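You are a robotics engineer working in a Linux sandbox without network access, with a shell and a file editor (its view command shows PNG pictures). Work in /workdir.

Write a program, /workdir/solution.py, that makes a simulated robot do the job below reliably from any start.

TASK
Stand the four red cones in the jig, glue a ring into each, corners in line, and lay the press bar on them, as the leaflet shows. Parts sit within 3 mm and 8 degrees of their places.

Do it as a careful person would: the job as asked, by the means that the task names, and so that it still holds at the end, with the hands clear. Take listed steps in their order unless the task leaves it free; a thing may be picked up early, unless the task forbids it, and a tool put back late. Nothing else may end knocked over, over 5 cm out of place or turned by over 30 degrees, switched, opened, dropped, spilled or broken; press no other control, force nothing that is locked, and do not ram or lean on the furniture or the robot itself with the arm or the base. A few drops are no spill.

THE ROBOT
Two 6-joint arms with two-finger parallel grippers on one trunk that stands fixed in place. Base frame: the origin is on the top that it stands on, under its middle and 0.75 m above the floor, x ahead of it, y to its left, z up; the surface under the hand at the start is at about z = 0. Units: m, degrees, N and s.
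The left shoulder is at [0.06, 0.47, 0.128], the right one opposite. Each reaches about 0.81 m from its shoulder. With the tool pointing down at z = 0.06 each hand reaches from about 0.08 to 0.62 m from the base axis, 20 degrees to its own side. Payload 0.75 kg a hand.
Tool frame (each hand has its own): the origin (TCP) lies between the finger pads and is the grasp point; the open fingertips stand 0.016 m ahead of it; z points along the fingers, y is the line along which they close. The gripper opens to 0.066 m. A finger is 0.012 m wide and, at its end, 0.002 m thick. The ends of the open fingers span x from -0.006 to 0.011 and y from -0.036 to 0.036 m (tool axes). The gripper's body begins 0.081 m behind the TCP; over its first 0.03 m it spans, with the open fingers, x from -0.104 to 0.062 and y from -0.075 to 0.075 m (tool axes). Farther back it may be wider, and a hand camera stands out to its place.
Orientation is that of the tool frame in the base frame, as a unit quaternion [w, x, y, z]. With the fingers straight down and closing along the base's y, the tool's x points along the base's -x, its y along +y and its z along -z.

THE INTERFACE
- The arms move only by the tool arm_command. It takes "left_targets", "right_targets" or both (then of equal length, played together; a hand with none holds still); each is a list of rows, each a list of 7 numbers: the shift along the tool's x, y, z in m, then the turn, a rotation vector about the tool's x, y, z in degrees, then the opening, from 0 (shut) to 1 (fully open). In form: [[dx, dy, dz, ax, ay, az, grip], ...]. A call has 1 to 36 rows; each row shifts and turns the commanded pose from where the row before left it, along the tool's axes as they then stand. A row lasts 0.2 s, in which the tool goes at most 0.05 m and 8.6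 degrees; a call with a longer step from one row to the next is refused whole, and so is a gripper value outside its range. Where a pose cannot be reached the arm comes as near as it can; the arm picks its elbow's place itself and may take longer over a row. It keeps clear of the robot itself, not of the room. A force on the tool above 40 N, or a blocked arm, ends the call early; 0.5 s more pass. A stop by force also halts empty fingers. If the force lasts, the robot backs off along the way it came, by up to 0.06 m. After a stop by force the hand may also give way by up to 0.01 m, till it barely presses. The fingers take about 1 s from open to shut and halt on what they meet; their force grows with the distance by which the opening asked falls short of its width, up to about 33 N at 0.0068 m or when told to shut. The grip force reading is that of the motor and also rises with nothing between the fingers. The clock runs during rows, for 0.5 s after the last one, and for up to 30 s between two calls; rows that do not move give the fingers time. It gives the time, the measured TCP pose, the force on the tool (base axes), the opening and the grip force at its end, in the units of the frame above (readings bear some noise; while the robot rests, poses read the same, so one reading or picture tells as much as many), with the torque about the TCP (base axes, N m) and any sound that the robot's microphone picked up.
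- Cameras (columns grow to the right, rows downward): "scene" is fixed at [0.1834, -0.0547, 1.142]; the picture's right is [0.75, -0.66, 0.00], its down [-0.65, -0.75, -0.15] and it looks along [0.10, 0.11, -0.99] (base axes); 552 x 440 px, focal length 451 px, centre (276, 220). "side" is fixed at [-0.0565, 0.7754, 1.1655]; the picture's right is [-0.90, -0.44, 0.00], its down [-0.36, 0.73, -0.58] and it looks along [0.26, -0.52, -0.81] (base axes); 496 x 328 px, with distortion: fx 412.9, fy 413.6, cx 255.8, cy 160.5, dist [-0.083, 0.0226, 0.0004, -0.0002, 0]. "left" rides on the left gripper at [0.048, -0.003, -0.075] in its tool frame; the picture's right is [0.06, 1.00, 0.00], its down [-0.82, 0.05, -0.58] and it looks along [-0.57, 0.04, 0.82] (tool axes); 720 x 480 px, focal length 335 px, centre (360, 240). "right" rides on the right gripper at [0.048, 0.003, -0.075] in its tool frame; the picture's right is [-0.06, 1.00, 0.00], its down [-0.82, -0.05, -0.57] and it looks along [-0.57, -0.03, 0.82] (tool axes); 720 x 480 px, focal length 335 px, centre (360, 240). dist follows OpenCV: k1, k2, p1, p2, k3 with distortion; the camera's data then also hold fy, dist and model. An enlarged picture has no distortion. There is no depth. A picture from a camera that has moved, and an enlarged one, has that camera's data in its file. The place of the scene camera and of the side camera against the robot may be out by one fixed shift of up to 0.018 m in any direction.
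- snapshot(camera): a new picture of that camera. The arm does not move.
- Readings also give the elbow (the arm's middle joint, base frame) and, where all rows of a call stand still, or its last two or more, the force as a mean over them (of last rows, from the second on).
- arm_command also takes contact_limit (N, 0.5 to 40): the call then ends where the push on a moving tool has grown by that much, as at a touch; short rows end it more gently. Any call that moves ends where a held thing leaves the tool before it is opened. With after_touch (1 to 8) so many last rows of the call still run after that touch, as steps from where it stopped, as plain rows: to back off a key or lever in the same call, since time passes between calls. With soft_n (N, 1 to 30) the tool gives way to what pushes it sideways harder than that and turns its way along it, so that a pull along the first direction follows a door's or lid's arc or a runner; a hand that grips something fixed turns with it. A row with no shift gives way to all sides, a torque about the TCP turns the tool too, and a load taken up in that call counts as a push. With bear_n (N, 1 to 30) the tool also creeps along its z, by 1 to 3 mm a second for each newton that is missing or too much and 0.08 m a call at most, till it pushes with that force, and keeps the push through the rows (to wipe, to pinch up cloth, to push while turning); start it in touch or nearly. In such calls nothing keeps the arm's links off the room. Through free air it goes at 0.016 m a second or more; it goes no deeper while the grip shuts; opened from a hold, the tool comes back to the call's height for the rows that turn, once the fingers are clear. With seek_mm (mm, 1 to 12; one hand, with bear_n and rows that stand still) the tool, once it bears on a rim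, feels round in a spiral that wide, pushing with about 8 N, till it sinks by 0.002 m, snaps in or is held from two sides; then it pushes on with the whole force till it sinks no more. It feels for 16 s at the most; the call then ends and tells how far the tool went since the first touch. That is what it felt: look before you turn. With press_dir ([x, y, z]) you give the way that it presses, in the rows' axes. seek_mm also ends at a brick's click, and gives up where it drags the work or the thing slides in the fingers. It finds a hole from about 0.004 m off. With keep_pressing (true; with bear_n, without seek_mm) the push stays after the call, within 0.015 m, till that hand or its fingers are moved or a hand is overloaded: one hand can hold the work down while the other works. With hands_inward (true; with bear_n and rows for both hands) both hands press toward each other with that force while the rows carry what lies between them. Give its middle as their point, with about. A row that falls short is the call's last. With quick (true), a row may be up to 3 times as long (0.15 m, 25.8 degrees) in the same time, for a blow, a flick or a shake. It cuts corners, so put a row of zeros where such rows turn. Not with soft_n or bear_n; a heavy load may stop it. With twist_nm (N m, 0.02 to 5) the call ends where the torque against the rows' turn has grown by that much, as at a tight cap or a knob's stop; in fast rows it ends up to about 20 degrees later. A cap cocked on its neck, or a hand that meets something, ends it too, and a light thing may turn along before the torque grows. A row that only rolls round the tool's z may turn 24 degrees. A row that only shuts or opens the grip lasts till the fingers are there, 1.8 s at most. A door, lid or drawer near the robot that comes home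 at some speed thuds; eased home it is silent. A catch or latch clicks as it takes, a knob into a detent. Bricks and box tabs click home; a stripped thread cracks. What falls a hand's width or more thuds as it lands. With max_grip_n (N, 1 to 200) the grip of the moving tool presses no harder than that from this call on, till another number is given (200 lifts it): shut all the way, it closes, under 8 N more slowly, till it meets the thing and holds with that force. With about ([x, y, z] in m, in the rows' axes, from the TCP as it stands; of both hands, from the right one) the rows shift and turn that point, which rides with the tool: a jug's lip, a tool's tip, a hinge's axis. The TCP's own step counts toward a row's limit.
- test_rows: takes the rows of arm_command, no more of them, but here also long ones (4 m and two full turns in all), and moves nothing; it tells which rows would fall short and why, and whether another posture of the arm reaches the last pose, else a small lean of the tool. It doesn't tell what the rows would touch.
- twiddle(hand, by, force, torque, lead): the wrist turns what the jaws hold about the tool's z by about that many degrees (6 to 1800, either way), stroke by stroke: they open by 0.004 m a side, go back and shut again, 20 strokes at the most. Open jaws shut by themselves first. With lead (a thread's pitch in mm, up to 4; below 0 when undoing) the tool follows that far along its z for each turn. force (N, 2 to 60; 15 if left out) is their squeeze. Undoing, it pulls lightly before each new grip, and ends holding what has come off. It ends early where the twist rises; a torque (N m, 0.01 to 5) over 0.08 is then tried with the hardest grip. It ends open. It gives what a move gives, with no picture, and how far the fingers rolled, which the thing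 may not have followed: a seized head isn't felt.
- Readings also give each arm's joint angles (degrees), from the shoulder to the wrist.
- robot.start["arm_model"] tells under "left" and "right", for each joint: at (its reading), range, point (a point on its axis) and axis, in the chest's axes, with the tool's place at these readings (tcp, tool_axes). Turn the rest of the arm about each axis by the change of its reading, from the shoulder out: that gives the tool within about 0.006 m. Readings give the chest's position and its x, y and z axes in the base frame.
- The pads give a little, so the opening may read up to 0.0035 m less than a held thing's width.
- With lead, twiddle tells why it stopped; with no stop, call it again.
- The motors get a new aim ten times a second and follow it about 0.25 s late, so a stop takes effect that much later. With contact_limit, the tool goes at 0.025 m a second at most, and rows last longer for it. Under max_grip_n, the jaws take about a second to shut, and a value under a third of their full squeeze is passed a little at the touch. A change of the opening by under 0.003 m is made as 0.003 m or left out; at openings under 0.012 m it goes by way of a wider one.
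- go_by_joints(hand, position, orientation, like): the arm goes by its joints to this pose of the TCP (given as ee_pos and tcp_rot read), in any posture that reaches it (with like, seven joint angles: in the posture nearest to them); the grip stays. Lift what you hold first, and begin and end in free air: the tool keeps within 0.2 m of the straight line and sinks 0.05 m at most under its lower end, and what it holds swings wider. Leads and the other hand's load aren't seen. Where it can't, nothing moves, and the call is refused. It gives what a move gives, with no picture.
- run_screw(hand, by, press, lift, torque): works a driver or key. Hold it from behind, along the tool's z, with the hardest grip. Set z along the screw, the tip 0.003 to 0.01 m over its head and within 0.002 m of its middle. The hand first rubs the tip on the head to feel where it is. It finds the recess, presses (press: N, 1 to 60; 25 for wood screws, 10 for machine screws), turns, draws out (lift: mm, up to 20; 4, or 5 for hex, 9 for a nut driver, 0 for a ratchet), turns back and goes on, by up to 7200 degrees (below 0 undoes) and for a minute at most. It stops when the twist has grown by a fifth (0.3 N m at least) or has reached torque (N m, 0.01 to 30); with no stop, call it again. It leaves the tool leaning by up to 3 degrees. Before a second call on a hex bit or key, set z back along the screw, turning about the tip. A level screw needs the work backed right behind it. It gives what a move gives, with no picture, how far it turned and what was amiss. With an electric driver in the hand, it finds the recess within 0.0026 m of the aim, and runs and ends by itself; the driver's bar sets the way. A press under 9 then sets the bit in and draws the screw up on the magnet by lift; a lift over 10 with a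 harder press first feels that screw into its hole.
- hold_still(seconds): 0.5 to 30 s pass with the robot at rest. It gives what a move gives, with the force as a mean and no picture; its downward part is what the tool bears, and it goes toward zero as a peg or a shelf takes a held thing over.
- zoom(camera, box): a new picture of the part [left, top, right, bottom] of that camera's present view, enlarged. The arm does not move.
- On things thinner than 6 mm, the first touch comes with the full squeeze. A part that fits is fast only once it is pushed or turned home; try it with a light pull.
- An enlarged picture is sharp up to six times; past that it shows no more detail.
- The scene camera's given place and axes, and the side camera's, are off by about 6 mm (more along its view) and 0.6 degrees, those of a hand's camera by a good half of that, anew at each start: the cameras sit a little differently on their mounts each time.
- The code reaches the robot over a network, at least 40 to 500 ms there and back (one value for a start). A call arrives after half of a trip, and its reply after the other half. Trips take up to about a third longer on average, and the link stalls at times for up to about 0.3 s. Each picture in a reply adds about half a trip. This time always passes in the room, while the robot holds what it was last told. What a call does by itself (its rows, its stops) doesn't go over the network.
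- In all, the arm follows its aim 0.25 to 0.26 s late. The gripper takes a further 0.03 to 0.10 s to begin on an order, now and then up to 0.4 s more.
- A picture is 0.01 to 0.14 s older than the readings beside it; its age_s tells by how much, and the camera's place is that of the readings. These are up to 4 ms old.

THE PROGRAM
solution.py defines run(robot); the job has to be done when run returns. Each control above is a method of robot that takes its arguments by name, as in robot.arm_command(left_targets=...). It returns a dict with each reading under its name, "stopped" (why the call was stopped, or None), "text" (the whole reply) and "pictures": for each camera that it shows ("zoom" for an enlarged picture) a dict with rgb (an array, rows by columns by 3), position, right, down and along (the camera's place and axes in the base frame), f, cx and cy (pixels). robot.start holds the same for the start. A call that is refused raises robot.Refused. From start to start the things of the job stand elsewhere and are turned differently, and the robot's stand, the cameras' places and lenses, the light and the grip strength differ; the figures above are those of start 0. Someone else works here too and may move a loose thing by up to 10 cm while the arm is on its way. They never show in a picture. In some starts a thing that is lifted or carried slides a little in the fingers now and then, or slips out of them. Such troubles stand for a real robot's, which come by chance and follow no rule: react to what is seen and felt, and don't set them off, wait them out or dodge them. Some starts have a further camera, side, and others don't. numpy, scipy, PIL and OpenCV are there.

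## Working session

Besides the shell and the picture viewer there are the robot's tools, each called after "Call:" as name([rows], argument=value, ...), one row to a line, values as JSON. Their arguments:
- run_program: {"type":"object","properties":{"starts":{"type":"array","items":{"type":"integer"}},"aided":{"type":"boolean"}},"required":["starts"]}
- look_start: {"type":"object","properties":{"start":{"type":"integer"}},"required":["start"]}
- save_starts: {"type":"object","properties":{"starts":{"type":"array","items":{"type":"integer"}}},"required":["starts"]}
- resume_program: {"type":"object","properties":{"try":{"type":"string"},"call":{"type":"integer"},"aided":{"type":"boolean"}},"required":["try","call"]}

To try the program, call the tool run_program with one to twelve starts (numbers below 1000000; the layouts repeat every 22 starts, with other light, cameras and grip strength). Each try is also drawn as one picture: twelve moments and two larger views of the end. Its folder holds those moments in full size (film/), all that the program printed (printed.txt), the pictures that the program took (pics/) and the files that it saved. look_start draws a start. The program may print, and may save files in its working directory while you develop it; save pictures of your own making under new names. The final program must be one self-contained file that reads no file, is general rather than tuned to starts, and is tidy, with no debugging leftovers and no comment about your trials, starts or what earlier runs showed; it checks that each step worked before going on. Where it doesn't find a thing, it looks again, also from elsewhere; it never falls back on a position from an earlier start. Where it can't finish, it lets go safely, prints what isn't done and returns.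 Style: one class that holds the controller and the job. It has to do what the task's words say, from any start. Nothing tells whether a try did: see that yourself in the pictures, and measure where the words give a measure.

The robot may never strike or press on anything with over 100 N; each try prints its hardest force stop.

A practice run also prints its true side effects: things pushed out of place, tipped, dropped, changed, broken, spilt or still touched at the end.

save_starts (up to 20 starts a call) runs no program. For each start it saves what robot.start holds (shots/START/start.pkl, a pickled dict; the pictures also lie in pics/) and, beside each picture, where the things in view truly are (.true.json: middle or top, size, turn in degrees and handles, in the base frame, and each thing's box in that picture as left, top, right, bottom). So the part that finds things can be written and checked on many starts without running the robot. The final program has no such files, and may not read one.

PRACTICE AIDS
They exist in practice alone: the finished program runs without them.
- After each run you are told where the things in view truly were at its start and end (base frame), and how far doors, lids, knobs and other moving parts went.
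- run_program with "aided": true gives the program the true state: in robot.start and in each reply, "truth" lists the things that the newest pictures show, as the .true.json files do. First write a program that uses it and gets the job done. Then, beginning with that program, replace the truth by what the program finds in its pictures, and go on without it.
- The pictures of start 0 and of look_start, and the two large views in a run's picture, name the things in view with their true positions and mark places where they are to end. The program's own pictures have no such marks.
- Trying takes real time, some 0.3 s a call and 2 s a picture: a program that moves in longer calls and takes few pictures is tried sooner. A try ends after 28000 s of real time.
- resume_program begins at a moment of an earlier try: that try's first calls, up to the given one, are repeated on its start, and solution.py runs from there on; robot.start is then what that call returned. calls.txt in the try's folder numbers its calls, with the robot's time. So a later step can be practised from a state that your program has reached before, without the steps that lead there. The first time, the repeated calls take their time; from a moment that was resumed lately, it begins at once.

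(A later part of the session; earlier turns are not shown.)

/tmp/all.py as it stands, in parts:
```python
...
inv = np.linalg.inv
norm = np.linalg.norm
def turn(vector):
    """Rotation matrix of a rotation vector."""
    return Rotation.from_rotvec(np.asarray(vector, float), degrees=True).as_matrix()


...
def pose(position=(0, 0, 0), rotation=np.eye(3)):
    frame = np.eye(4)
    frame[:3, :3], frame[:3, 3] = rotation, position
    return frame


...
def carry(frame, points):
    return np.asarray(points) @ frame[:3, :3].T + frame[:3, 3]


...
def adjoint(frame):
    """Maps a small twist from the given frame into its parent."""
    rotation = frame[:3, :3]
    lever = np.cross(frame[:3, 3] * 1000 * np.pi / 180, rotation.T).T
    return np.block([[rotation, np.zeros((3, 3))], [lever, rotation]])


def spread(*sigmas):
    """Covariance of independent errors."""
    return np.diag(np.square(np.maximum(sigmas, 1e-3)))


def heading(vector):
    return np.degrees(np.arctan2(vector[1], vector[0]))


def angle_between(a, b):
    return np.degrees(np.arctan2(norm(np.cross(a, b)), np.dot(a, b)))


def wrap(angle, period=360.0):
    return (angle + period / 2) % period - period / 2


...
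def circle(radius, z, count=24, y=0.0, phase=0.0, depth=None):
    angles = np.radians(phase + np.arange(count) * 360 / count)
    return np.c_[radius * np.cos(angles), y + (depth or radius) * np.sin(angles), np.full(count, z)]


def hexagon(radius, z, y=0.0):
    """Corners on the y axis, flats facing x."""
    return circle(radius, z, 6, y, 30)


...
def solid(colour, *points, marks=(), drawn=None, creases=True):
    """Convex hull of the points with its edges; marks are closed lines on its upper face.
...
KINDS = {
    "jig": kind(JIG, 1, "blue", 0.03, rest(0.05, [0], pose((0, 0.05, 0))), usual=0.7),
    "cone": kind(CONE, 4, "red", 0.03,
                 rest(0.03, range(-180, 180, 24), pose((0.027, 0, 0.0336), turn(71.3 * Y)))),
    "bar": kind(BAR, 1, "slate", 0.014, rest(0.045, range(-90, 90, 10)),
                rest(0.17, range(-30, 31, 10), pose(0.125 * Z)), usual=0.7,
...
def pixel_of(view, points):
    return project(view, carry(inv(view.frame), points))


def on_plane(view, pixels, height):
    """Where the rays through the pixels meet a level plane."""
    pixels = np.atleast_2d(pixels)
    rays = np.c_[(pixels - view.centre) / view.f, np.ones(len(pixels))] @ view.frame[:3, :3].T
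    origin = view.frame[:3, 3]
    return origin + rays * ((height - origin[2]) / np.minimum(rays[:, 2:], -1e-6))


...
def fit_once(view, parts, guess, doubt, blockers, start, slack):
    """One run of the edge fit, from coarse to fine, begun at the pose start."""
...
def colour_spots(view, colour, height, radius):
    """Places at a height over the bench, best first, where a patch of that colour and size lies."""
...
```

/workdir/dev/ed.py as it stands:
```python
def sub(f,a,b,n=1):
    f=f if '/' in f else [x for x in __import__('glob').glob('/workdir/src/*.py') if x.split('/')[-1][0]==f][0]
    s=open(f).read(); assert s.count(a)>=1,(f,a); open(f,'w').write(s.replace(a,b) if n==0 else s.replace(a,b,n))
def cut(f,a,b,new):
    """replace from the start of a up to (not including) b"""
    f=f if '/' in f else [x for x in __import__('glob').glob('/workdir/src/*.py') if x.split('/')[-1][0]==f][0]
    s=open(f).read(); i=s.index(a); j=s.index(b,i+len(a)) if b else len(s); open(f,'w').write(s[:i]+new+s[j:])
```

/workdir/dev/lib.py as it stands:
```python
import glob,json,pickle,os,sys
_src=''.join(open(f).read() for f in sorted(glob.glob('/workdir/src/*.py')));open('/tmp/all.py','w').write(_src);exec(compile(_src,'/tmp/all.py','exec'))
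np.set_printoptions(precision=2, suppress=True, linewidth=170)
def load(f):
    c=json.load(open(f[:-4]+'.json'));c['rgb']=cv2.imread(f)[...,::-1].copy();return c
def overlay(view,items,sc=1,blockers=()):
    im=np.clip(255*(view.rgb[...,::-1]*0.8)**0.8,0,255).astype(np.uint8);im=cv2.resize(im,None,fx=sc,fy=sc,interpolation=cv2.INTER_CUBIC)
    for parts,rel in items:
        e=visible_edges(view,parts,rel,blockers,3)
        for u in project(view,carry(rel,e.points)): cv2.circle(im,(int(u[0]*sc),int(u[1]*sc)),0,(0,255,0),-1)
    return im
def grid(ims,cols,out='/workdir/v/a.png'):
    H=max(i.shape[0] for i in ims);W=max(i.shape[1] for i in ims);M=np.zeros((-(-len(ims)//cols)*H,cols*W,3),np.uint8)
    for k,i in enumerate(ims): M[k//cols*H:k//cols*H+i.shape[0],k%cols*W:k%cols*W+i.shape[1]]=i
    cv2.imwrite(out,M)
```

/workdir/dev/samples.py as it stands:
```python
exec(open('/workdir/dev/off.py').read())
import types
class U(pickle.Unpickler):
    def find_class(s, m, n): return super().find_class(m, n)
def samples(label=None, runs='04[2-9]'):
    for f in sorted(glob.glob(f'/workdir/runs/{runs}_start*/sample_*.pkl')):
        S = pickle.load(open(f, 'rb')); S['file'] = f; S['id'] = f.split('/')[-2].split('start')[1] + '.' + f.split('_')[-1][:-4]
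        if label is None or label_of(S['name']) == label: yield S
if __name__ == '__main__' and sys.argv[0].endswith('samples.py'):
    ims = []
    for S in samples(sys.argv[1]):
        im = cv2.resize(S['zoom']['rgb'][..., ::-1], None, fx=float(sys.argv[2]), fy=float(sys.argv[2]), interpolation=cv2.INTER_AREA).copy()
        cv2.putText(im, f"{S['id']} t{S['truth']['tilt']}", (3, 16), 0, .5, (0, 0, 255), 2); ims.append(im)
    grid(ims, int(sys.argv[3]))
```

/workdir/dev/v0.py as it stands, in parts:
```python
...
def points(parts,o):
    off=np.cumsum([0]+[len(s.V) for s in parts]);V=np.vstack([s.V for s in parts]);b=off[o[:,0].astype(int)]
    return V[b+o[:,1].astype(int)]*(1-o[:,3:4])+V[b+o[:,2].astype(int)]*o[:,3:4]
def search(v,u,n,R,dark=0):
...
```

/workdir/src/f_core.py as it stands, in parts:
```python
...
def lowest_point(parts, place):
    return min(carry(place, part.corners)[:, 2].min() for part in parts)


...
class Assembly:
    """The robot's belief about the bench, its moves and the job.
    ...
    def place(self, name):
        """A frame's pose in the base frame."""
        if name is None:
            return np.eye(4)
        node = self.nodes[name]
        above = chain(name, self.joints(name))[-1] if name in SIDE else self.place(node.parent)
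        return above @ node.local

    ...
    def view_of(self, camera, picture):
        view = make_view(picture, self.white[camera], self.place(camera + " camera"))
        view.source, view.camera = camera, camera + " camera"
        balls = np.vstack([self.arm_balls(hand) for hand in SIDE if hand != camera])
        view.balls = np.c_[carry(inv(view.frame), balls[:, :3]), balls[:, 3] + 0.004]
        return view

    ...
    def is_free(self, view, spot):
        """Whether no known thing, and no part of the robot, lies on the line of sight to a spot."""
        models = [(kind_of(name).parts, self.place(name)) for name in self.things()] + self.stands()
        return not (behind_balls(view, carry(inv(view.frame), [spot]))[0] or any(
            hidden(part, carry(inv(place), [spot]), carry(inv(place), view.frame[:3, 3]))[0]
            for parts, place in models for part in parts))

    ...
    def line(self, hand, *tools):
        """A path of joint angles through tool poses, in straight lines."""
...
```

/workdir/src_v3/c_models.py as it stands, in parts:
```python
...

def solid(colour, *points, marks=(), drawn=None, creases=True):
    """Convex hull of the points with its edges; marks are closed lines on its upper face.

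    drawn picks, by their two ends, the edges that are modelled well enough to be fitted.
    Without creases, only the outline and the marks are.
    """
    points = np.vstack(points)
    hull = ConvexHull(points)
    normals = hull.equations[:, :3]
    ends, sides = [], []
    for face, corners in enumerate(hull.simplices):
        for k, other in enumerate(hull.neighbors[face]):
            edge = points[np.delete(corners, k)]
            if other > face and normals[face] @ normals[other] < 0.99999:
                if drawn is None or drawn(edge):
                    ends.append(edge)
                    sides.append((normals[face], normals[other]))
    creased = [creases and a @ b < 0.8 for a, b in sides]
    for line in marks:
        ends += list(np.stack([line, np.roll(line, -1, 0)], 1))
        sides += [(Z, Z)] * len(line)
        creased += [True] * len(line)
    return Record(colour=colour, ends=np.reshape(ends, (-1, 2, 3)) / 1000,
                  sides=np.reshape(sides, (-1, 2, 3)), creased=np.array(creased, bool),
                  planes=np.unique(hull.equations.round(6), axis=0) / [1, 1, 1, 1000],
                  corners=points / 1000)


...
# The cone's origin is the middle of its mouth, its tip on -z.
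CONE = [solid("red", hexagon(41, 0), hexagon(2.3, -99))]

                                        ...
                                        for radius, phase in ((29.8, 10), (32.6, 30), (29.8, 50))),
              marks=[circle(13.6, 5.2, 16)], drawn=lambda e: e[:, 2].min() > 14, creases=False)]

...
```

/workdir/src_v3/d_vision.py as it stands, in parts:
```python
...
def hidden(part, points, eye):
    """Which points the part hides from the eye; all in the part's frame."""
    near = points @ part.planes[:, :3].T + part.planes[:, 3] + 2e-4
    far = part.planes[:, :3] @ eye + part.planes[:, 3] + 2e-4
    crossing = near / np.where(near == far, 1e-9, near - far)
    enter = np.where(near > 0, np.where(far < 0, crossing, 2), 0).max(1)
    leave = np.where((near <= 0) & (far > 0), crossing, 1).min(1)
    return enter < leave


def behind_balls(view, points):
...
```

```bash
cd /workdir && cat dev/det.py | head -40; python3 - <<'EOF'
exec(open('dev/ed.py').read())
sub('c','''def solid(colour, *points, marks=(), drawn=None, creases=True):
    """Convex hull of the points with its edges; marks are closed lines on its upper face.

    drawn picks, by their two ends, the edges that are modelled well enough to be fitted.
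    Without creases, only the outline and the marks are.
''','''def solid(colour, *points, marks=(), drawn=None, creases=True, hollow=False):
    """Convex hull of the points with its edges; marks are closed lines on its upper or lower face.

    drawn picks, by their two ends, the edges that are modelled well enough to be fitted.
    Without creases, only the outline and the marks are. A hollow solid is open at the top.
''')
sub('c','sides += [(Z, Z)] * len(line)','sides += [(Z, Z) if line[0, 2] > points[:, 2].min() else (-Z, -Z)] * len(line)')
sub('c','corners=points / 1000)','corners=points / 1000, hollow=hollow)')
sub('c','hexagon(2.3, -99))]','hexagon(2.3, -99), hollow=True)]')
sub('c','marks=[circle(13.6, 5.2, 16)], drawn','marks=[circle(13.6, 5.2, 16), circle(8, 3.5, 10), circle(8, 0, 10)],\n              drawn')
sub('d','''    leave = np.where((near <= 0) & (far > 0), crossing, 1).min(1)
    return enter < leave
''','''    leave = np.where((near <= 0) & (far > 0), crossing, 1)
    through_mouth = part.hollow & (enter == 0) & (part.planes[leave.argmin(1), 2] > 0.99)
    return (enter < leave.min(1)) & ~through_mouth
''')
EOF
cat > dev/tum.py <<'EOF'
exec(open('/workdir/dev/samples.py').read())
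CEN = {'cone': (0, 0, -.0495), 'ring': (0, 0, .008), 'bottle': (0, 0, .054), 'bar': (0, 0, .024)}
def restore(state):
    J = Assembly.__new__(Assembly); J.__dict__.update(state); return J
def tumbles(*rolls):
    return [turn(yaw * Z) @ turn(tilt * Y) @ turn(roll * Z) for tilt in range(0, 181, 30) for roll in rolls
            for yaw in np.linspace(0, 360, round(1 + 11 * np.sin(np.radians(tilt))), endpoint=False)]
TUM = dict(cone=(tumbles(0, 30), [(0, 0, -.03)]), ring=(tumbles(0, 30), [(0, 0, .01)]), bottle=(tumbles(0, 90), [(0, 0, .075), (0, 0, .025)]),
           bar=([turn(yaw * Z) @ turn(roll * Y) for yaw in range(-90, 90, 15) for roll in (0, 105, -105)], [(0, 0, .038)]))
def first_stage(J, view, label, spot):
    sort, blockers, fits = KINDS[label], J.blockers(view, None), []
    ray = [on_plane(view, pixel_of(view, spot), h)[0] for h in np.arange(0.01, 0.2, 0.005)]
    ray = [p for p in ray if J.is_free(view, p)]
    if not ray: return []
    for R, patch in itertools.product(*TUM[label]):
        patch = np.array(patch); h = -lowest_point(sort.parts, pose(rotation=R) @ pose(-patch))
        p = next((p for p in ray if p[2] > h - .003), ray[-1])
        guess = inv(view.frame) @ pose(p, R) @ pose(-patch)
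        into = adjoint(pose(patch)); doubt = into @ spread(13, 13, 13, 11, 11, 11) @ into.T
        f = fit_once(view, sort.parts, guess, doubt, blockers, guess, 2.5)
        if f.count: f.doubt = inv(f.information + inv(doubt)); fits.append(f)
    return fits
def desc(label, F, S):
    return f"err {(carry(F, CEN[label]) - S['truth']['centre']) * 1e3} tilt {angle_between(F[:3, 2], Z):.0f}/{S['truth']['tilt']}"
def views_of(S):
    J = restore(S['scene'][0]); vs = J.view_of('scene', S['zoom'])
    h, st, pic = S['hand']; J = restore(st); return J, [vs, J.view_of(h, pic)]
if __name__ == '__main__' and sys.argv[0].endswith('tum.py'):
  out = {}
  for S in samples(sys.argv[1]):
    if 'hand' not in S or len(sys.argv) > 2 and S['id'] not in sys.argv[2:]: continue
    label = sys.argv[1]; sort = KINDS[label]; J, views = views_of(S)
    for v in views:
        t = time.process_time()
        spots = colour_spots(v, sort.colour, max(.02, S['truth']['centre'][2]), sort.radius)
        if not len(spots): print(S['id'], v.source, 'no spot'); continue
        spot = min(spots, key=lambda p: norm(p[:2] - S['truth']['centre'][:2]))
        fits = first_stage(J, v, label, spot); out[S['id'], v.source == 'scene'] = fits
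        if not fits: print(S['id'], v.source, 'no fit'); continue
        f = max(fits, key=lambda f: f.merit * f.count)
        print(S['id'], v.source[:5], f'spot {norm(spot[:2] - S["truth"]["centre"][:2]) * 1e3:.0f} sh {f.share:.2f} n {f.count} m {f.merit:.2f}', desc(label, v.frame @ f.relative, S), f'cpu {time.process_time() - t:.1f}', flush=True)
  pickle.dump(out, open(f'/tmp/first_{label}.pkl', 'wb'))
EOF
export OMP_NUM_THREADS=1 OPENBLAS_NUM_THREADS=1; (timeout 560 python3 dev/tum.py ring > /tmp/r.txt 2>&1 &  timeout 560 python3 dev/tum.py cone > /tmp/c.txt 2>&1; wait); cat /tmp/r.txt /tmp/c.txt
```

```text
exec(open('/workdir/dev/lib.py').read())
import time
def truth_of(st):
    T={}
    for f in glob.glob(f'shots/{st}/pics/*true.json'):
        for t in json.load(open(f))['things']: T[(t['name'],*t['centre'])]=t
    return list(T.values())
CEN={'cone':(0,0,-.0495),'ring':(0,0,.008),'bottle':(0,0,.054),'bar':(0,0,.024)}
for st in map(int,sys.argv[1:]):
    S=pickle.load(open(f'shots/{st}/start.pkl','rb'))
    def zoom(camera,box):
        p=dict(S['pictures'][camera]);H,W=p['rgb'].shape[:2];k=W/(box[2]-box[0])
        p['rgb']=cv2.warpAffine(p['rgb'],np.array([[k,0,-box[0]*k+.5*k-.5],[0,k,-box[1]*k+.5*k-.5]]),(W,H),flags=cv2.INTER_CUBIC)
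        p['f']*=k;p['cx']=(p['cx']-box[0])*k;p['cy']=(p['cy']-box[1])*k;return {'pictures':{'zoom':p}}
    J=Assembly(Record(start=S,zoom=zoom));t=time.time();log=[]
    ms=J.match_spot
    def m2(camera,label,lying,spot):
        f=ms(camera,label,lying,spot);log.append(f"{label[0:2]}{f.share:.2f}");return f
    J.match_spot=m2
    v=J.view_of('scene',S['pictures']['scene'])
    for k in KINDS: J.discover(v,k)
    T=truth_of(st);out=[]
    for n in J.things():
        if n=='jig': continue
        k=n.split()[0];c=carry(J.place(n),CEN[k]);b=min([t for t in T if k in t['name']],key=lambda t:norm(c-t['centre']))
        ye=wrap(heading(J.place(n)[:,1])-b['yaw']-(90 if k=='bottle' else 0),60 if k=='ring' else 180)
        out.append(f'{norm(c-b["centre"])*1e3:.0f}/{ye:.0f}')
    print(st,len(J.things()),f'{time.time()-t:.1f}s',to_twist(J.place('jig'))[2:5],' '.join(out),'|',' '.join(log))
0.0 scene spot 7 sh 1.00 n 46 m 0.73 err [ 0.16 -1.62  4.82] tilt 179/180 cpu 3.3
0.0 left spot 14 sh 1.00 n 46 m 0.61 err [-0.29  0.01  0.49] tilt 180/180 cpu 3.8
0.1 scene spot 4 sh 1.00 n 46 m 0.70 err [ 0.92 -2.12  2.22] tilt 179/180 cpu 3.2
0.1 right spot 9 sh 1.00 n 46 m 0.63 err [1.4  0.54 1.36] tilt 179/180 cpu 3.7
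0.2 scene spot 3 sh 1.00 n 62 m 0.49 err [ 1.58 -3.05 -1.61] tilt 2/0 cpu 3.4
0.2 right spot 3 sh 1.00 n 62 m 0.47 err [ 0.73 -1.74  0.15] tilt 1/0 cpu 3.6
0.3 scene spot 1 sh 1.00 n 62 m 0.48 err [ 0.36 -2.27  2.08] tilt 2/0 cpu 3.0
0.3 right spot 5 sh 0.95 n 59 m 0.42 err [ 0.58 -1.18  0.37] tilt 1/0 cpu 3.3
1.0 scene spot 0 sh 1.00 n 62 m 0.49 err [-1.05 -0.97  6.81] tilt 4/0 cpu 2.9
1.0 right spot 4 sh 0.95 n 61 m 0.44 err [ 1.42  1.32 -2.22] tilt 1/0 cpu 3.6
1.1 scene spot 3 sh 0.92 n 22 m 0.58 err [  6.11   1.97 -28.96] tilt 153/27 cpu 3.0
1.1 right spot 13 sh 0.96 n 23 m 0.43 err [ 6.88 15.54 -9.8 ] tilt 68/27 cpu 2.8
1.2 scene spot 11 sh 0.82 n 18 m 0.43 err [ 12.36  -0.17 -58.88] tilt 151/10 cpu 0.5
1.2 right spot 13 sh 0.69 n 25 m 0.26 err [ 31.96  10.71 -18.84] tilt 15/10 cpu 2.9
1.3 scene spot 4 sh 1.00 n 37 m 0.65 err [-1.13 -0.84  2.57] tilt 179/180 cpu 2.8
1.3 right spot 9 sh 0.90 n 26 m 0.50 err [-1.19  0.7   1.87] tilt 179/180 cpu 2.9
13.0 scene spot 8 sh 1.00 n 40 m 0.54 err [ 7.69 -1.53 -1.34] tilt 147/147 cpu 3.0
13.0 right spot 20 sh 0.79 n 26 m 0.36 err [ 8.76  3.65 -6.41] tilt 148/147 cpu 3.3
13.1 scene spot 304 sh 0.44 n 12 m 0.10 err [-204.88  219.62    6.24] tilt 31/180 cpu 2.3
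13.1 right spot 2 sh 1.00 n 46 m 0.61 err [ 5.63 -2.12  0.69] tilt 180/180 cpu 3.3
13.2 scene spot 4 sh 1.00 n 62 m 0.47 err [ 5.78 -0.44  1.96] tilt 1/0 cpu 2.7
13.2 right spot 6 sh 0.97 n 60 m 0.37 err [ 6.25 -0.25 -0.17] tilt 1/0 cpu 3.1
13.3 scene spot 9 sh 1.00 n 46 m 0.60 err [ 5.33 -0.78  5.85] tilt 166/167 cpu 2.9
13.3 right spot 10 sh 0.91 n 42 m 0.54 err [7.87 0.48 4.03] tilt 166/167 cpu 3.0
2.0 scene spot 9 sh 0.91 n 32 m 0.59 err [ 2.23  0.71 -0.39] tilt 167/168 cpu 3.3
2.0 right spot 5 sh 0.87 n 40 m 0.47 err [2.3  1.04 0.49] tilt 169/168 cpu 3.8
2.1 scene spot 3 sh 1.00 n 65 m 0.49 err [ 2.59  0.64 -2.24] tilt 1/0 cpu 3.2
2.1 right spot 3 sh 0.98 n 61 m 0.38 err [2.1  0.49 1.21] tilt 2/0 cpu 3.5
2.2 scene spot 8 sh 0.81 n 13 m 0.52 err [ 14.19  -0.67 -51.8 ] tilt 118/38 cpu 1.1
2.2 right spot 8 sh 0.57 n 27 m 0.27 err [  8.34  16.75 -23.01] tilt 58/38 cpu 3.0
2.3 scene spot 8 sh 1.00 n 46 m 0.65 err [1.2  1.89 2.73] tilt 179/180 cpu 2.8
2.3 right spot 8 sh 1.00 n 46 m 0.55 err [1.98 0.59 1.86] tilt 179/180 cpu 3.1
3.1 scene spot 5 sh 1.00 n 80 m 0.51 err [ 2.56 -2.48  2.21] tilt 1/0 cpu 3.2
3.1 right spot 8 sh 0.98 n 61 m 0.37 err [ 4.56 -1.75 -1.01] tilt 0/0 cpu 3.6
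3.2 scene spot 3 sh 1.00 n 76 m 0.50 err [ 3.14 -3.51 -1.64] tilt 2/0 cpu 3.4
3.2 right spot 3 sh 0.97 n 60 m 0.47 err [ 2.17 -2.39 -1.52] tilt 0/0 cpu 3.4
3.3 scene spot 5 sh 0.99 n 77 m 0.53 err [ 2.31 -4.23 -3.04] tilt 1/0 cpu 3.4
3.3 right spot 5 sh 1.00 n 62 m 0.47 err [ 1.19 -2.77 -0.13] tilt 1/0 cpu 3.4
3.4 scene spot 8 sh 0.71 n 10 m 0.48 err [  6.05   0.37 -45.65] tilt 126/0 cpu 0.5
3.4 left spot 16 sh 0.95 n 19 m 0.51 err [  6.06 -25.89 -15.33] tilt 71/0 cpu 1.4
5.1 scene spot 3 sh 1.00 n 64 m 0.53 err [-0.61  1.6   0.47] tilt 1/0 cpu 3.2
5.1 right spot 1 sh 0.93 n 51 m 0.38 err [-0.9   1.38  1.62] tilt 1/0 cpu 3.4
5.2 scene spot 3 sh 1.00 n 67 m 0.48 err [ 2.37  1.99 -2.1 ] tilt 1/0 cpu 3.1
5.2 right spot 3 sh 0.98 n 61 m 0.44 err [1.63 3.51 2.05] tilt 1/0 cpu 3.4
5.3 scene spot 4 sh 1.00 n 67 m 0.53 err [0.45 1.46 0.92] tilt 1/0 cpu 3.2
5.3 right spot 4 sh 0.97 n 60 m 0.44 err [-0.31  0.71  3.  ] tilt 2/0 cpu 2.9
5.4 scene spot 11 sh 0.99 n 66 m 0.40 err [ 0.97  1.79 -2.02] tilt 2/0 cpu 3.2
5.4 right spot 13 sh 0.71 n 25 m 0.33 err [-0.88  0.13  4.01] tilt 124/0 cpu 3.1
6.0 scene spot 8 sh 1.00 n 70 m 0.46 err [ 6.44  1.4  -1.15] tilt 1/0 cpu 3.3
6.0 right spot 9 sh 0.98 n 61 m 0.46 err [ 6.52  2.85 -1.27] tilt 0/0 cpu 3.1
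6.1 scene spot 12 sh 0.96 n 49 m 0.45 err [ 6.53  0.99 -1.81] tilt 2/0 cpu 3.1
6.1 right spot 4 sh 0.98 n 61 m 0.47 err [ 7.11  4.35 -2.53] tilt 1/0 cpu 3.0
6.2 scene spot 3 sh 1.00 n 53 m 0.60 err [ 3.23  0.93 16.14] tilt 163/0 cpu 2.7
6.2 right spot 8 sh 1.00 n 34 m 0.63 err [ 6.52 -0.57  2.23] tilt 2/0 cpu 2.9
6.3 scene spot 7 sh 0.69 n 9 m 0.40 err [  6.34   4.31 -45.07] tilt 127/0 cpu 0.4
6.3 right spot 14 sh 1.00 n 19 m 0.50 err [  6.41  25.41 -16.11] tilt 70/0 cpu 1.2
7.0 scene spot 1 sh 1.00 n 74 m 0.53 err [ 0.79 -0.38  1.23] tilt 1/0 cpu 3.4
7.0 right spot 3 sh 1.00 n 61 m 0.46 err [ 1.98  2.34 -1.51] tilt 1/0 cpu 3.7
7.1 scene spot 13 sh 0.91 n 43 m 0.47 err [ 1.64 -1.88 -4.28] tilt 26/26 cpu 3.1
7.1 right spot 0 sh 0.93 n 53 m 0.38 err [ 1.18 -0.4  -3.75] tilt 25/26 cpu 3.3
7.2 scene spot 1 sh 1.00 n 75 m 0.50 err [ 0.84 -2.06 -3.37] tilt 1/0 cpu 3.1
7.2 right spot 6 sh 1.00 n 62 m 0.47 err [-1.39 -1.78 -2.17] tilt 1/0 cpu 3.0
7.3 scene spot 2 sh 1.00 n 70 m 0.50 err [-0.19 -0.31  0.76] tilt 2/0 cpu 2.9
7.3 right spot 2 sh 0.98 n 61 m 0.50 err [ 0.58  1.05 -1.29] tilt 2/0 cpu 2.8
10.0 scene spot 26 sh 0.65 n 72 m 0.29 err [ -5.98 -12.93  37.56] tilt 145/64 cpu 4.9
10.0 left spot 34 sh 0.96 n 99 m 0.52 err [ 7.22 -2.2  -3.1 ] tilt 63/64 cpu 5.1
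10.1 scene spot 38 sh 0.83 n 116 m 0.45 err [ 0.97 -4.18 17.34] tilt 54/69 cpu 5.2
10.1 left spot 29 sh 0.77 n 103 m 0.34 err [7.82 2.78 2.77] tilt 74/69 cpu 5.7
10.2 scene spot 27 sh 0.90 n 106 m 0.42 err [ 8.27  4.12 -9.83] tilt 70/71 cpu 5.0
10.2 left spot 39 sh 0.85 n 101 m 0.51 err [ 6.44 -2.9  -0.77] tilt 64/71 cpu 5.3
4.0 scene spot 26 sh 0.86 n 137 m 0.45 err [-0.78 -3.79 -7.74] tilt 70/69 cpu 6.3
4.0 left spot 42 sh 0.94 n 109 m 0.56 err [-2.7  -5.71 -2.64] tilt 68/69 cpu 5.5
4.1 scene spot 20 sh 0.78 n 130 m 0.37 err [-4.1  -3.54  5.14] tilt 68/71 cpu 6.0
4.1 left spot 23 sh 0.84 n 109 m 0.52 err [ 1.83 -2.84 -2.74] tilt 71/71 cpu 5.5
4.2 scene spot 41 sh 0.73 n 125 m 0.35 err [ -6.1  -42.57  35.6 ] tilt 151/69 cpu 5.9
4.2 left spot 89 sh 0.88 n 100 m 0.55 err [ 31.96 -57.69   3.39] tilt 67/69 cpu 5.5
8.0 scene spot 21 sh 0.90 n 122 m 0.56 err [-2.31 -4.49 13.56] tilt 74/79 cpu 5.0
8.0 left spot 20 sh 0.96 n 85 m 0.65 err [ 0.12 -5.86 -2.83] tilt 78/79 cpu 5.0
8.1 scene spot 22 sh 0.77 n 111 m 0.46 err [ 0.19 -2.83  5.03] tilt 66/69 cpu 5.8
8.1 left spot 22 sh 0.84 n 74 m 0.39 err [ 0.32 -7.18 -7.16] tilt 71/69 cpu 6.1
8.2 scene spot 26 sh 0.79 n 112 m 0.38 err [ -0.67  -1.75 -12.49] tilt 73/71 cpu 5.6
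8.2 left spot 35 sh 0.85 n 99 m 0.56 err [-1.39 -8.3  -4.41] tilt 72/71 cpu 5.8
9.1 scene spot 21 sh 0.90 n 132 m 0.48 err [2.36 2.49 1.47] tilt 73/71 cpu 5.7
9.1 left spot 29 sh 0.97 n 110 m 0.57 err [ 3.82  2.11 -0.15] tilt 68/71 cpu 5.9
9.2 scene spot 16 sh 0.86 n 120 m 0.45 err [ 15.25  10.11 -23.89] tilt 180/180 cpu 5.7
9.2 left spot 17 sh 0.88 n 92 m 0.44 err [ 6.72 -1.86 -9.03] tilt 179/180 cpu 5.4
```

```bash
cd /workdir && cat > /tmp/y.py <<'EOF'
import sys; sys.argv=['x']
exec(open('/workdir/dev/samples.py').read())
import re
for s in (22,23,24,25,26,27,28,29,11,12,20):
    d=f'runs/041_start{s}'; L=open(d+'/log.txt').read().split('\n')
    cps=sorted(glob.glob(d+'/cp_*'))
    out=[]
    for c in cps:
        n=int(c.split('cp_')[1][:3]); st=pickle.load(open(c,'rb')); J=Assembly.__new__(Assembly); J.__dict__.update(st)
        if 'bottle' not in J.nodes: continue
        tr=[float(re.search(r'yaw (\S+)',l).group(1)) for l in L if 'bottle sh' in l and 'yaw' in l and int(l[1:].split()[0])<=n]
        if not tr: continue
        if 'prepare' in c: out.append(f"first est {wrap(heading(J.place('bottle')[:,0])-tr[-1],180):.0f} true {tr[-1]:.0f}|")
        elif J.nodes['bottle'].parent:
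            h=J.nodes['bottle'].parent; home=J.place('jig')@J.homes['bottle']
            out.append(f"[home {wrap(heading(home[:,0])+90,180)-90:.0f} true {tr[-2]:.0f}>{tr[-1]:.0f} est {wrap(heading(J.place('bottle')[:,0])+90,180)-90:.0f} tool {wrap(heading(J.place(h)[:,2])+90,180)-90:.0f} w {J.arms[h].width*1e3:.0f}]")
    print(s,' '.join(out))
EOF
python3 /tmp/y.py
```

```text
22 first est -37 true -110| [home -131 true -110>-111 est -131 tool -115 w 20] [home -126 true -114>-113 est -125 tool -111 w 20] [home -124 true -114>-114 est -124 tool -51 w 27] [home -118 true -111>-112 est -119 tool -89 w 21]
23 first est -84 true -95| [home -103 true -95>-94 est -103 tool -88 w 19] [home -98 true -92>-92 est -97 tool -100 w 21] [home -97 true -98>-98 est -97 tool -98 w 20] [home -97 true -98>-98 est -96 tool -97 w 20]
24 first est -76 true -107| [home -108 true -107>-107 est -109 tool -94 w 20] [home -108 true -105>-105 est -108 tool -107 w 20] [home -109 true -115>-115 est -109 tool -108 w 20] [home -110 true -113>-114 est -110 tool -109 w 20]
25 first est 38 true -92| [home -98 true -92>-92 est -98 tool -55 w 24] [home -99 true -93>-93 est -99 tool -98 w 20] [home -99 true -89>-89 est -99 tool -98 w 21] [home -98 true -90>-90 est -98 tool -98 w 21]
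26 first est 27 true -122| [home -85 true -122>-121 est -83 tool -90 w 24] [home -84 true -82>-82 est -84 tool -83 w 20] [home -84 true -86>-86 est -83 tool -83 w 21] [home -88 true -100>-99 est -89 tool -87 w 21]
27 first est 1 true -92| [home -91 true -92>-91 est -92 tool -105 w 20] [home -91 true -91>-91 est -91 tool -93 w 21] [home -93 true -92>-91 est -93 tool -93 w 21] [home -95 true -104>-104 est -96 tool -93 w 21]
28 [home -108 true -105>-105 est -107 tool -137 w 23] [home -108 true -127>-126 est -120 tool -135 w 20] [home -126 true -130>-130 est -126 tool -141 w 21] [home -141 true -141>-141 est -140 tool -141 w 20] [home -141 true -142>-142 est -141 tool -140 w 20]
29 [home -176 true -53>-53 est -178 tool -131 w 29] [home -179 true -54>-54 est -5 tool -134 w 30] [home -161 true -47>-4 est -160 tool -175 w 28] [home -171 true 9>9 est -173 tool -125 w 25]
11 first est -3 true -108| [home -111 true -108>-108 est -112 tool -95 w 21] [home -106 true -100>-101 est -106 tool -109 w 20] [home -109 true -111>-111 est -109 tool -108 w 20]
12 first est 22 true -106| [home -98 true -106>-107 est -98 tool -127 w 21] [home -114 true -124>-124 est -115 tool -128 w 20] [home -117 true -126>-126 est -117 tool -131 w 20] [home -120 true -125>-125 est -119 tool -134 w 20]
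20 first est -4 true -67| [home -69 true -67>-67 est -69 tool -70 w 20] [home -69 true -68>-68 est -68 tool -70 w 20] [home -68 true -68>-67 est -67 tool -69 w 20] [home -68 true -68>-68 est -67 tool -68 w 20]
```

```bash
cd /workdir && wc -l src/*.py && cat src/a_head.py src/b_geom.py src/c_models.py
```

```text
   15 src/a_head.py
   82 src/b_geom.py
  170 src/c_models.py
  281 src/d_vision.py
  138 src/e_arm.py
  597 src/f_core.py
  485 src/g_job.py
 1768 total
"""Stand four cones in the jig, glue a ring into each and lay the press bar on them.

Every part is found by fitting the edges of a solid model to the pictures. The same fits
calibrate the arms, whose readings differ from where the hands truly are.
Lengths are in metres, angles in degrees; a twist is three degrees and three millimetres.
"""
import itertools
from functools import partial
from types import SimpleNamespace as Record

import cv2
import numpy as np
from scipy.spatial import ConvexHull, KDTree
from scipy.spatial.transform import Rotation

# ---------------------------------------------------------------- geometry

X, Y, Z = np.eye(3)
inv = np.linalg.inv
norm = np.linalg.norm


def turn(vector):
    """Rotation matrix of a rotation vector."""
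    return Rotation.from_rotvec(np.asarray(vector, float), degrees=True).as_matrix()


def rotvec(matrix):
    return Rotation.from_matrix(matrix[:3, :3]).as_rotvec(degrees=True)


def pose(position=(0, 0, 0), rotation=np.eye(3)):
    frame = np.eye(4)
    frame[:3, :3], frame[:3, 3] = rotation, position
    return frame


def spin(vector):
    return pose(rotation=turn(vector))


def carry(frame, points):
    return np.asarray(points) @ frame[:3, :3].T + frame[:3, 3]


def from_twist(twist):
    return pose(np.asarray(twist[3:]) / 1000, turn(twist[:3]))


def to_twist(frame):
    return np.r_[rotvec(frame), frame[:3, 3] * 1000]


def adjoint(frame):
    """Maps a small twist from the given frame into its parent."""
    rotation = frame[:3, :3]
    lever = np.cross(frame[:3, 3] * 1000 * np.pi / 180, rotation.T).T
    return np.block([[rotation, np.zeros((3, 3))], [lever, rotation]])


def spread(*sigmas):
    """Covariance of independent errors."""
    return np.diag(np.square(np.maximum(sigmas, 1e-3)))


def heading(vector):
    return np.degrees(np.arctan2(vector[1], vector[0]))


def angle_between(a, b):
    return np.degrees(np.arctan2(norm(np.cross(a, b)), np.dot(a, b)))


def wrap(angle, period=360.0):
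    return (angle + period / 2) % period - period / 2


def tool_axes(yaw, pitch=0.0, roll=0.0):
    """Fingers down, leant forward by pitch toward the heading yaw, then rolled."""
    return turn(yaw * Z) @ turn((180 - pitch) * Y) @ turn(roll * Z)


def raised(frame, height):
    return pose(height * Z) @ frame


def ramp(value, low, high):
    return np.clip((value - low) / (high - low), 0, 1)


def between(first, last, count):
    """So many poses along the straight way from the first to the last, which is among them."""
    shift, swing = last[:3, 3] - first[:3, 3], rotvec(inv(first) @ last)
    return [pose(first[:3, 3] + share * shift, first[:3, :3] @ turn(share * swing))
            for share in np.arange(1, count + 1) / count]


# ---------------------------------------------------------------- solid models (given in mm)

def circle(radius, z, count=24, y=0.0, phase=0.0, depth=None):
    angles = np.radians(phase + np.arange(count) * 360 / count)
    return np.c_[radius * np.cos(angles), y + (depth or radius) * np.sin(angles), np.full(count, z)]


def hexagon(radius, z, y=0.0):
    """Corners on the y axis, flats facing x."""
    return circle(radius, z, 6, y, 30)


def block(xs, ys, zs):
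    return np.array([[x, y, z] for x in xs for y in ys for z in zs], float)


def solid(colour, *points, marks=(), drawn=None, creases=True, hollow=False):
    """Convex hull of the points with its edges; marks are closed lines on its upper or lower face.

    drawn picks, by their two ends, the edges that are modelled well enough to be fitted.
    Without creases, only the outline and the marks are. A hollow solid is open at the top.
    """
    points = np.vstack(points)
    hull = ConvexHull(points)
    normals = hull.equations[:, :3]
    ends, sides = [], []
    for face, corners in enumerate(hull.simplices):
        for k, other in enumerate(hull.neighbors[face]):
            edge = points[np.delete(corners, k)]
            if other > face and normals[face] @ normals[other] < 0.99999:
                if drawn is None or drawn(edge):
                    ends.append(edge)
                    sides.append((normals[face], normals[other]))
    creased = [creases and a @ b < 0.8 for a, b in sides]
    for line in marks:
        ends += list(np.stack([line, np.roll(line, -1, 0)], 1))
        sides += [(Z, Z) if line[0, 2] > points[:, 2].min() else (-Z, -Z)] * len(line)
        creased += [True] * len(line)
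    return Record(colour=colour, ends=np.reshape(ends, (-1, 2, 3)) / 1000,
                  sides=np.reshape(sides, (-1, 2, 3)), creased=np.array(creased, bool),
                  planes=np.unique(hull.equations.round(6), axis=0) / [1, 1, 1, 1000],
                  corners=points / 1000, hollow=hollow)


SOCKET_Y = np.array([-0.15, -0.05, 0.05, 0.15])
SOCKET_TOP, PIN_Y, PIN_TOP = 0.0645, 0.212, 0.155
JIG = [solid("brown", block((-42, 42), (-235, 235), (0, 12)), drawn=lambda e: e[:, 2].min() > 1)]
JIG += [solid("blue", circle(33.6, 12, y=y), circle(29.1, 64.5, y=y),
              marks=[hexagon(21.6, 64.5, y)], drawn=lambda e: e[:, 2].max() > 13)
        for y in SOCKET_Y * 1000]
JIG += [solid("any", circle(5, 22, 16, y), circle(5, 153, 16, y), circle(4, 155, 16, y),
              drawn=lambda e: e[:, 2].max() > 23) for y in (-212, 212)]
JIG += [solid("any", circle(11, 12, y=y), circle(11, 22, y=y), drawn=lambda e: e[:, 2].max() > 13)
        for y in (-212, 212)]

# The cone's origin is the middle of its mouth, its tip on -z.
CONE = [solid("red", hexagon(41, 0), hexagon(2.3, -99), hollow=True)]

RING = [solid("cream", circle(15, 0), *(circle(radius, z, 6, phase=phase) for z in (14.5, 16)
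                                        for radius, phase in ((29.8, 10), (32.6, 30), (29.8, 50))),
              marks=[circle(13.6, 5.2, 16), circle(8, 3.5, 10), circle(8, 0, 10)],
              drawn=lambda e: e[:, 2].min() > 14, creases=False)]

BAR = [solid("steel", block((-13.8, 13.8), (-228, 228), (12, 24)),
             marks=[circle(6.4, 24, 16, y) for y in (-212, 212)]),
       solid("slate", *(block((x - 11, 11 - x), (y - 34.8, 34.8 - y), (24, 48 - z))
                        for x, y, z in {*itertools.permutations((0, 3.3, 3.3)),
                                        *itertools.permutations((1, 1, 3.3))}), creases=False)]
BAR += [solid("any", circle(27, 0, y=y), circle(27, 2, y=y), circle(10, 10, y=y),
              drawn=lambda e: False) for y in SOCKET_Y * 1000]

BOTTLE = [solid("any", circle(17, 0, depth=11.5), circle(17, 50, depth=11.5), circle(6.8, 63),
                drawn=lambda e: e[:, 2].max() < 1 or np.ptp(e[:, 2]) > 1),
          solid("yellow", circle(7.4, 63, 16), circle(7.4, 72, 16), circle(3.4, 75.4, 16)),
          solid("yellow", circle(3.4, 75.4, 12), circle(0.7, 108, 12))]
NOZZLE = pose((0, 0, 0.108))
HOLES = np.array([[0, -PIN_Y, 0.012], [0, PIN_Y, 0.012]])
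CLOSE_UPS = {"bottle": [NOZZLE[:3, 3]], "bar": HOLES}


# What stands round the work: the robot's own pole and bases, and, from the jig, the bench's walls.
FLOOR = [solid("any", block((-300, 1000), (-1200, 1200), (-100, 0)))]
STAND = [solid("any", circle(radius, 0, 12), circle(radius, top, 12))
         for radius, top in ((24, 1100), (55, 40))]
BASE = [solid("any", circle(radius, 0, 12), circle(radius, top, 12))
        for radius, top in ((100, 22), (62, 165))]
# An arm refuses to bring its hand, by its own readings, into this room round its base.
NO_ENTRY = [solid("any", circle(radius, 0), circle(radius, top))
            for radius, top in ((122, 73), (65, 205))]
WALLS = [solid("any", block((-700, 600), (-800, -625), (-100, 1000))),
         solid("any", block((430, 600), (-800, 1200), (-100, 1000)))]
LEAFLET = [solid("any", block((225, 430), (-310, 310), [0]), block((345, 430), (-310, 310), [250]))]


def edge_balls(parts):
    """Small balls along a model's outline, to stand for it while it is carried."""
    points = []
    for part in parts:
        for corner, other in itertools.combinations(part.corners[::1 + len(part.corners) // 14], 2):
            points += list(np.linspace(corner, other, 2 + int(norm(other - corner) / 0.02)))
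    points = np.array(points)
    outermost = np.argsort(-norm(points - points.mean(0), axis=1))
    _, first = np.unique((points[outermost] / 0.02).round(), axis=0, return_index=True)
    return np.c_[points[outermost][first], np.full(len(first), 0.001)]


def rest(height, headings, place=np.eye(4)):
    """A way to lie: the height of the thing's coloured patch, the turns to try, and its pose
    from the spot on the bench under that patch."""
    return Record(height=height, headings=sorted(headings, key=abs), place=place)


def kind(parts, count, colour, radius, *rests, usual=0.75, least=30, rough=0.004, vague=(0,) * 6):
    """A sort of thing, which shows as a patch of a colour and radius; its first rest is the usual one.

    usual is the share of its edges that a good fit finds; a view must show at least so many points
    of them. rough is the share by which its distance, judged by its size, may be out, and vague
    a twist of it that the scene camera can't tell.
    """
    return Record(parts=parts, count=count, colour=colour, radius=radius, rests=rests, usual=usual,
                  least=least, rough=rough, vague=vague, balls=edge_balls(parts))


KINDS = {
    "jig": kind(JIG, 1, "blue", 0.03, rest(0.05, [0], pose((0, 0.05, 0))), usual=0.7),
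    "cone": kind(CONE, 4, "red", 0.03,
                 rest(0.03, range(-180, 180, 24), pose((0.027, 0, 0.0336), turn(71.3 * Y)))),
    "bar": kind(BAR, 1, "slate", 0.014, rest(0.045, range(-90, 90, 10)),
                rest(0.17, range(-30, 31, 10), pose(0.125 * Z)), usual=0.7,
                vague=(0, 15, 0, -6.3, 0, 0)),
    "ring": kind(RING, 4, "cream", 0.028, rest(0.015, (0, 20, 40)), least=20, rough=0.015),
    "bottle": kind(BOTTLE, 1, "yellow", 0.009, rest(0.055, (45, 90, 135, 180)),
                   rest(0.011, range(-180, 180, 20), pose((0, 0.075, 0.0112), turn(90 * X))),
                   usual=0.65, least=10, rough=0.06),
}


def label_of(name):
    return name.split()[0]


def kind_of(name):
    return KINDS[label_of(name)]


def names_of(label):
    count = KINDS[label].count
    return [label] if count == 1 else [f"{label} {k + 1}" for k in range(count)]


def mirrored(width, colour, points, **options):
    """A pair of finger solids at an opening, in the tool frame."""
    points = np.array(points, float) + [0, width * 500, 0]
    return [solid(colour, points * [1, side, 1], **options) for side in (-1, 1)]


def fingertips(width):
    """The outline of the fingers' ends."""
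    points = [[8.9, 0, 16], [-1.1, 0, 16], [8.9, 1.5, 16], [-1.1, 1.5, 16],
              [-10.6, 0, -45], [-10.6, 20, -45], [18.6, 0, -30], [18.6, 20, -30]]
    return mirrored(width, "dark", points, drawn=lambda e: e[:, 2].max() > 0, creases=False)


def finger_shadow(width):
    """A little more than the fingers cover in their camera's picture."""
    return mirrored(width, "dark", np.vstack([block((-2.3, 10), (-1, 2.5), [17]),
                                              block((-13, 21), (-1, 21), [-30]),
                                              block((-17, 29), (-1, 21), [-62])]))
```

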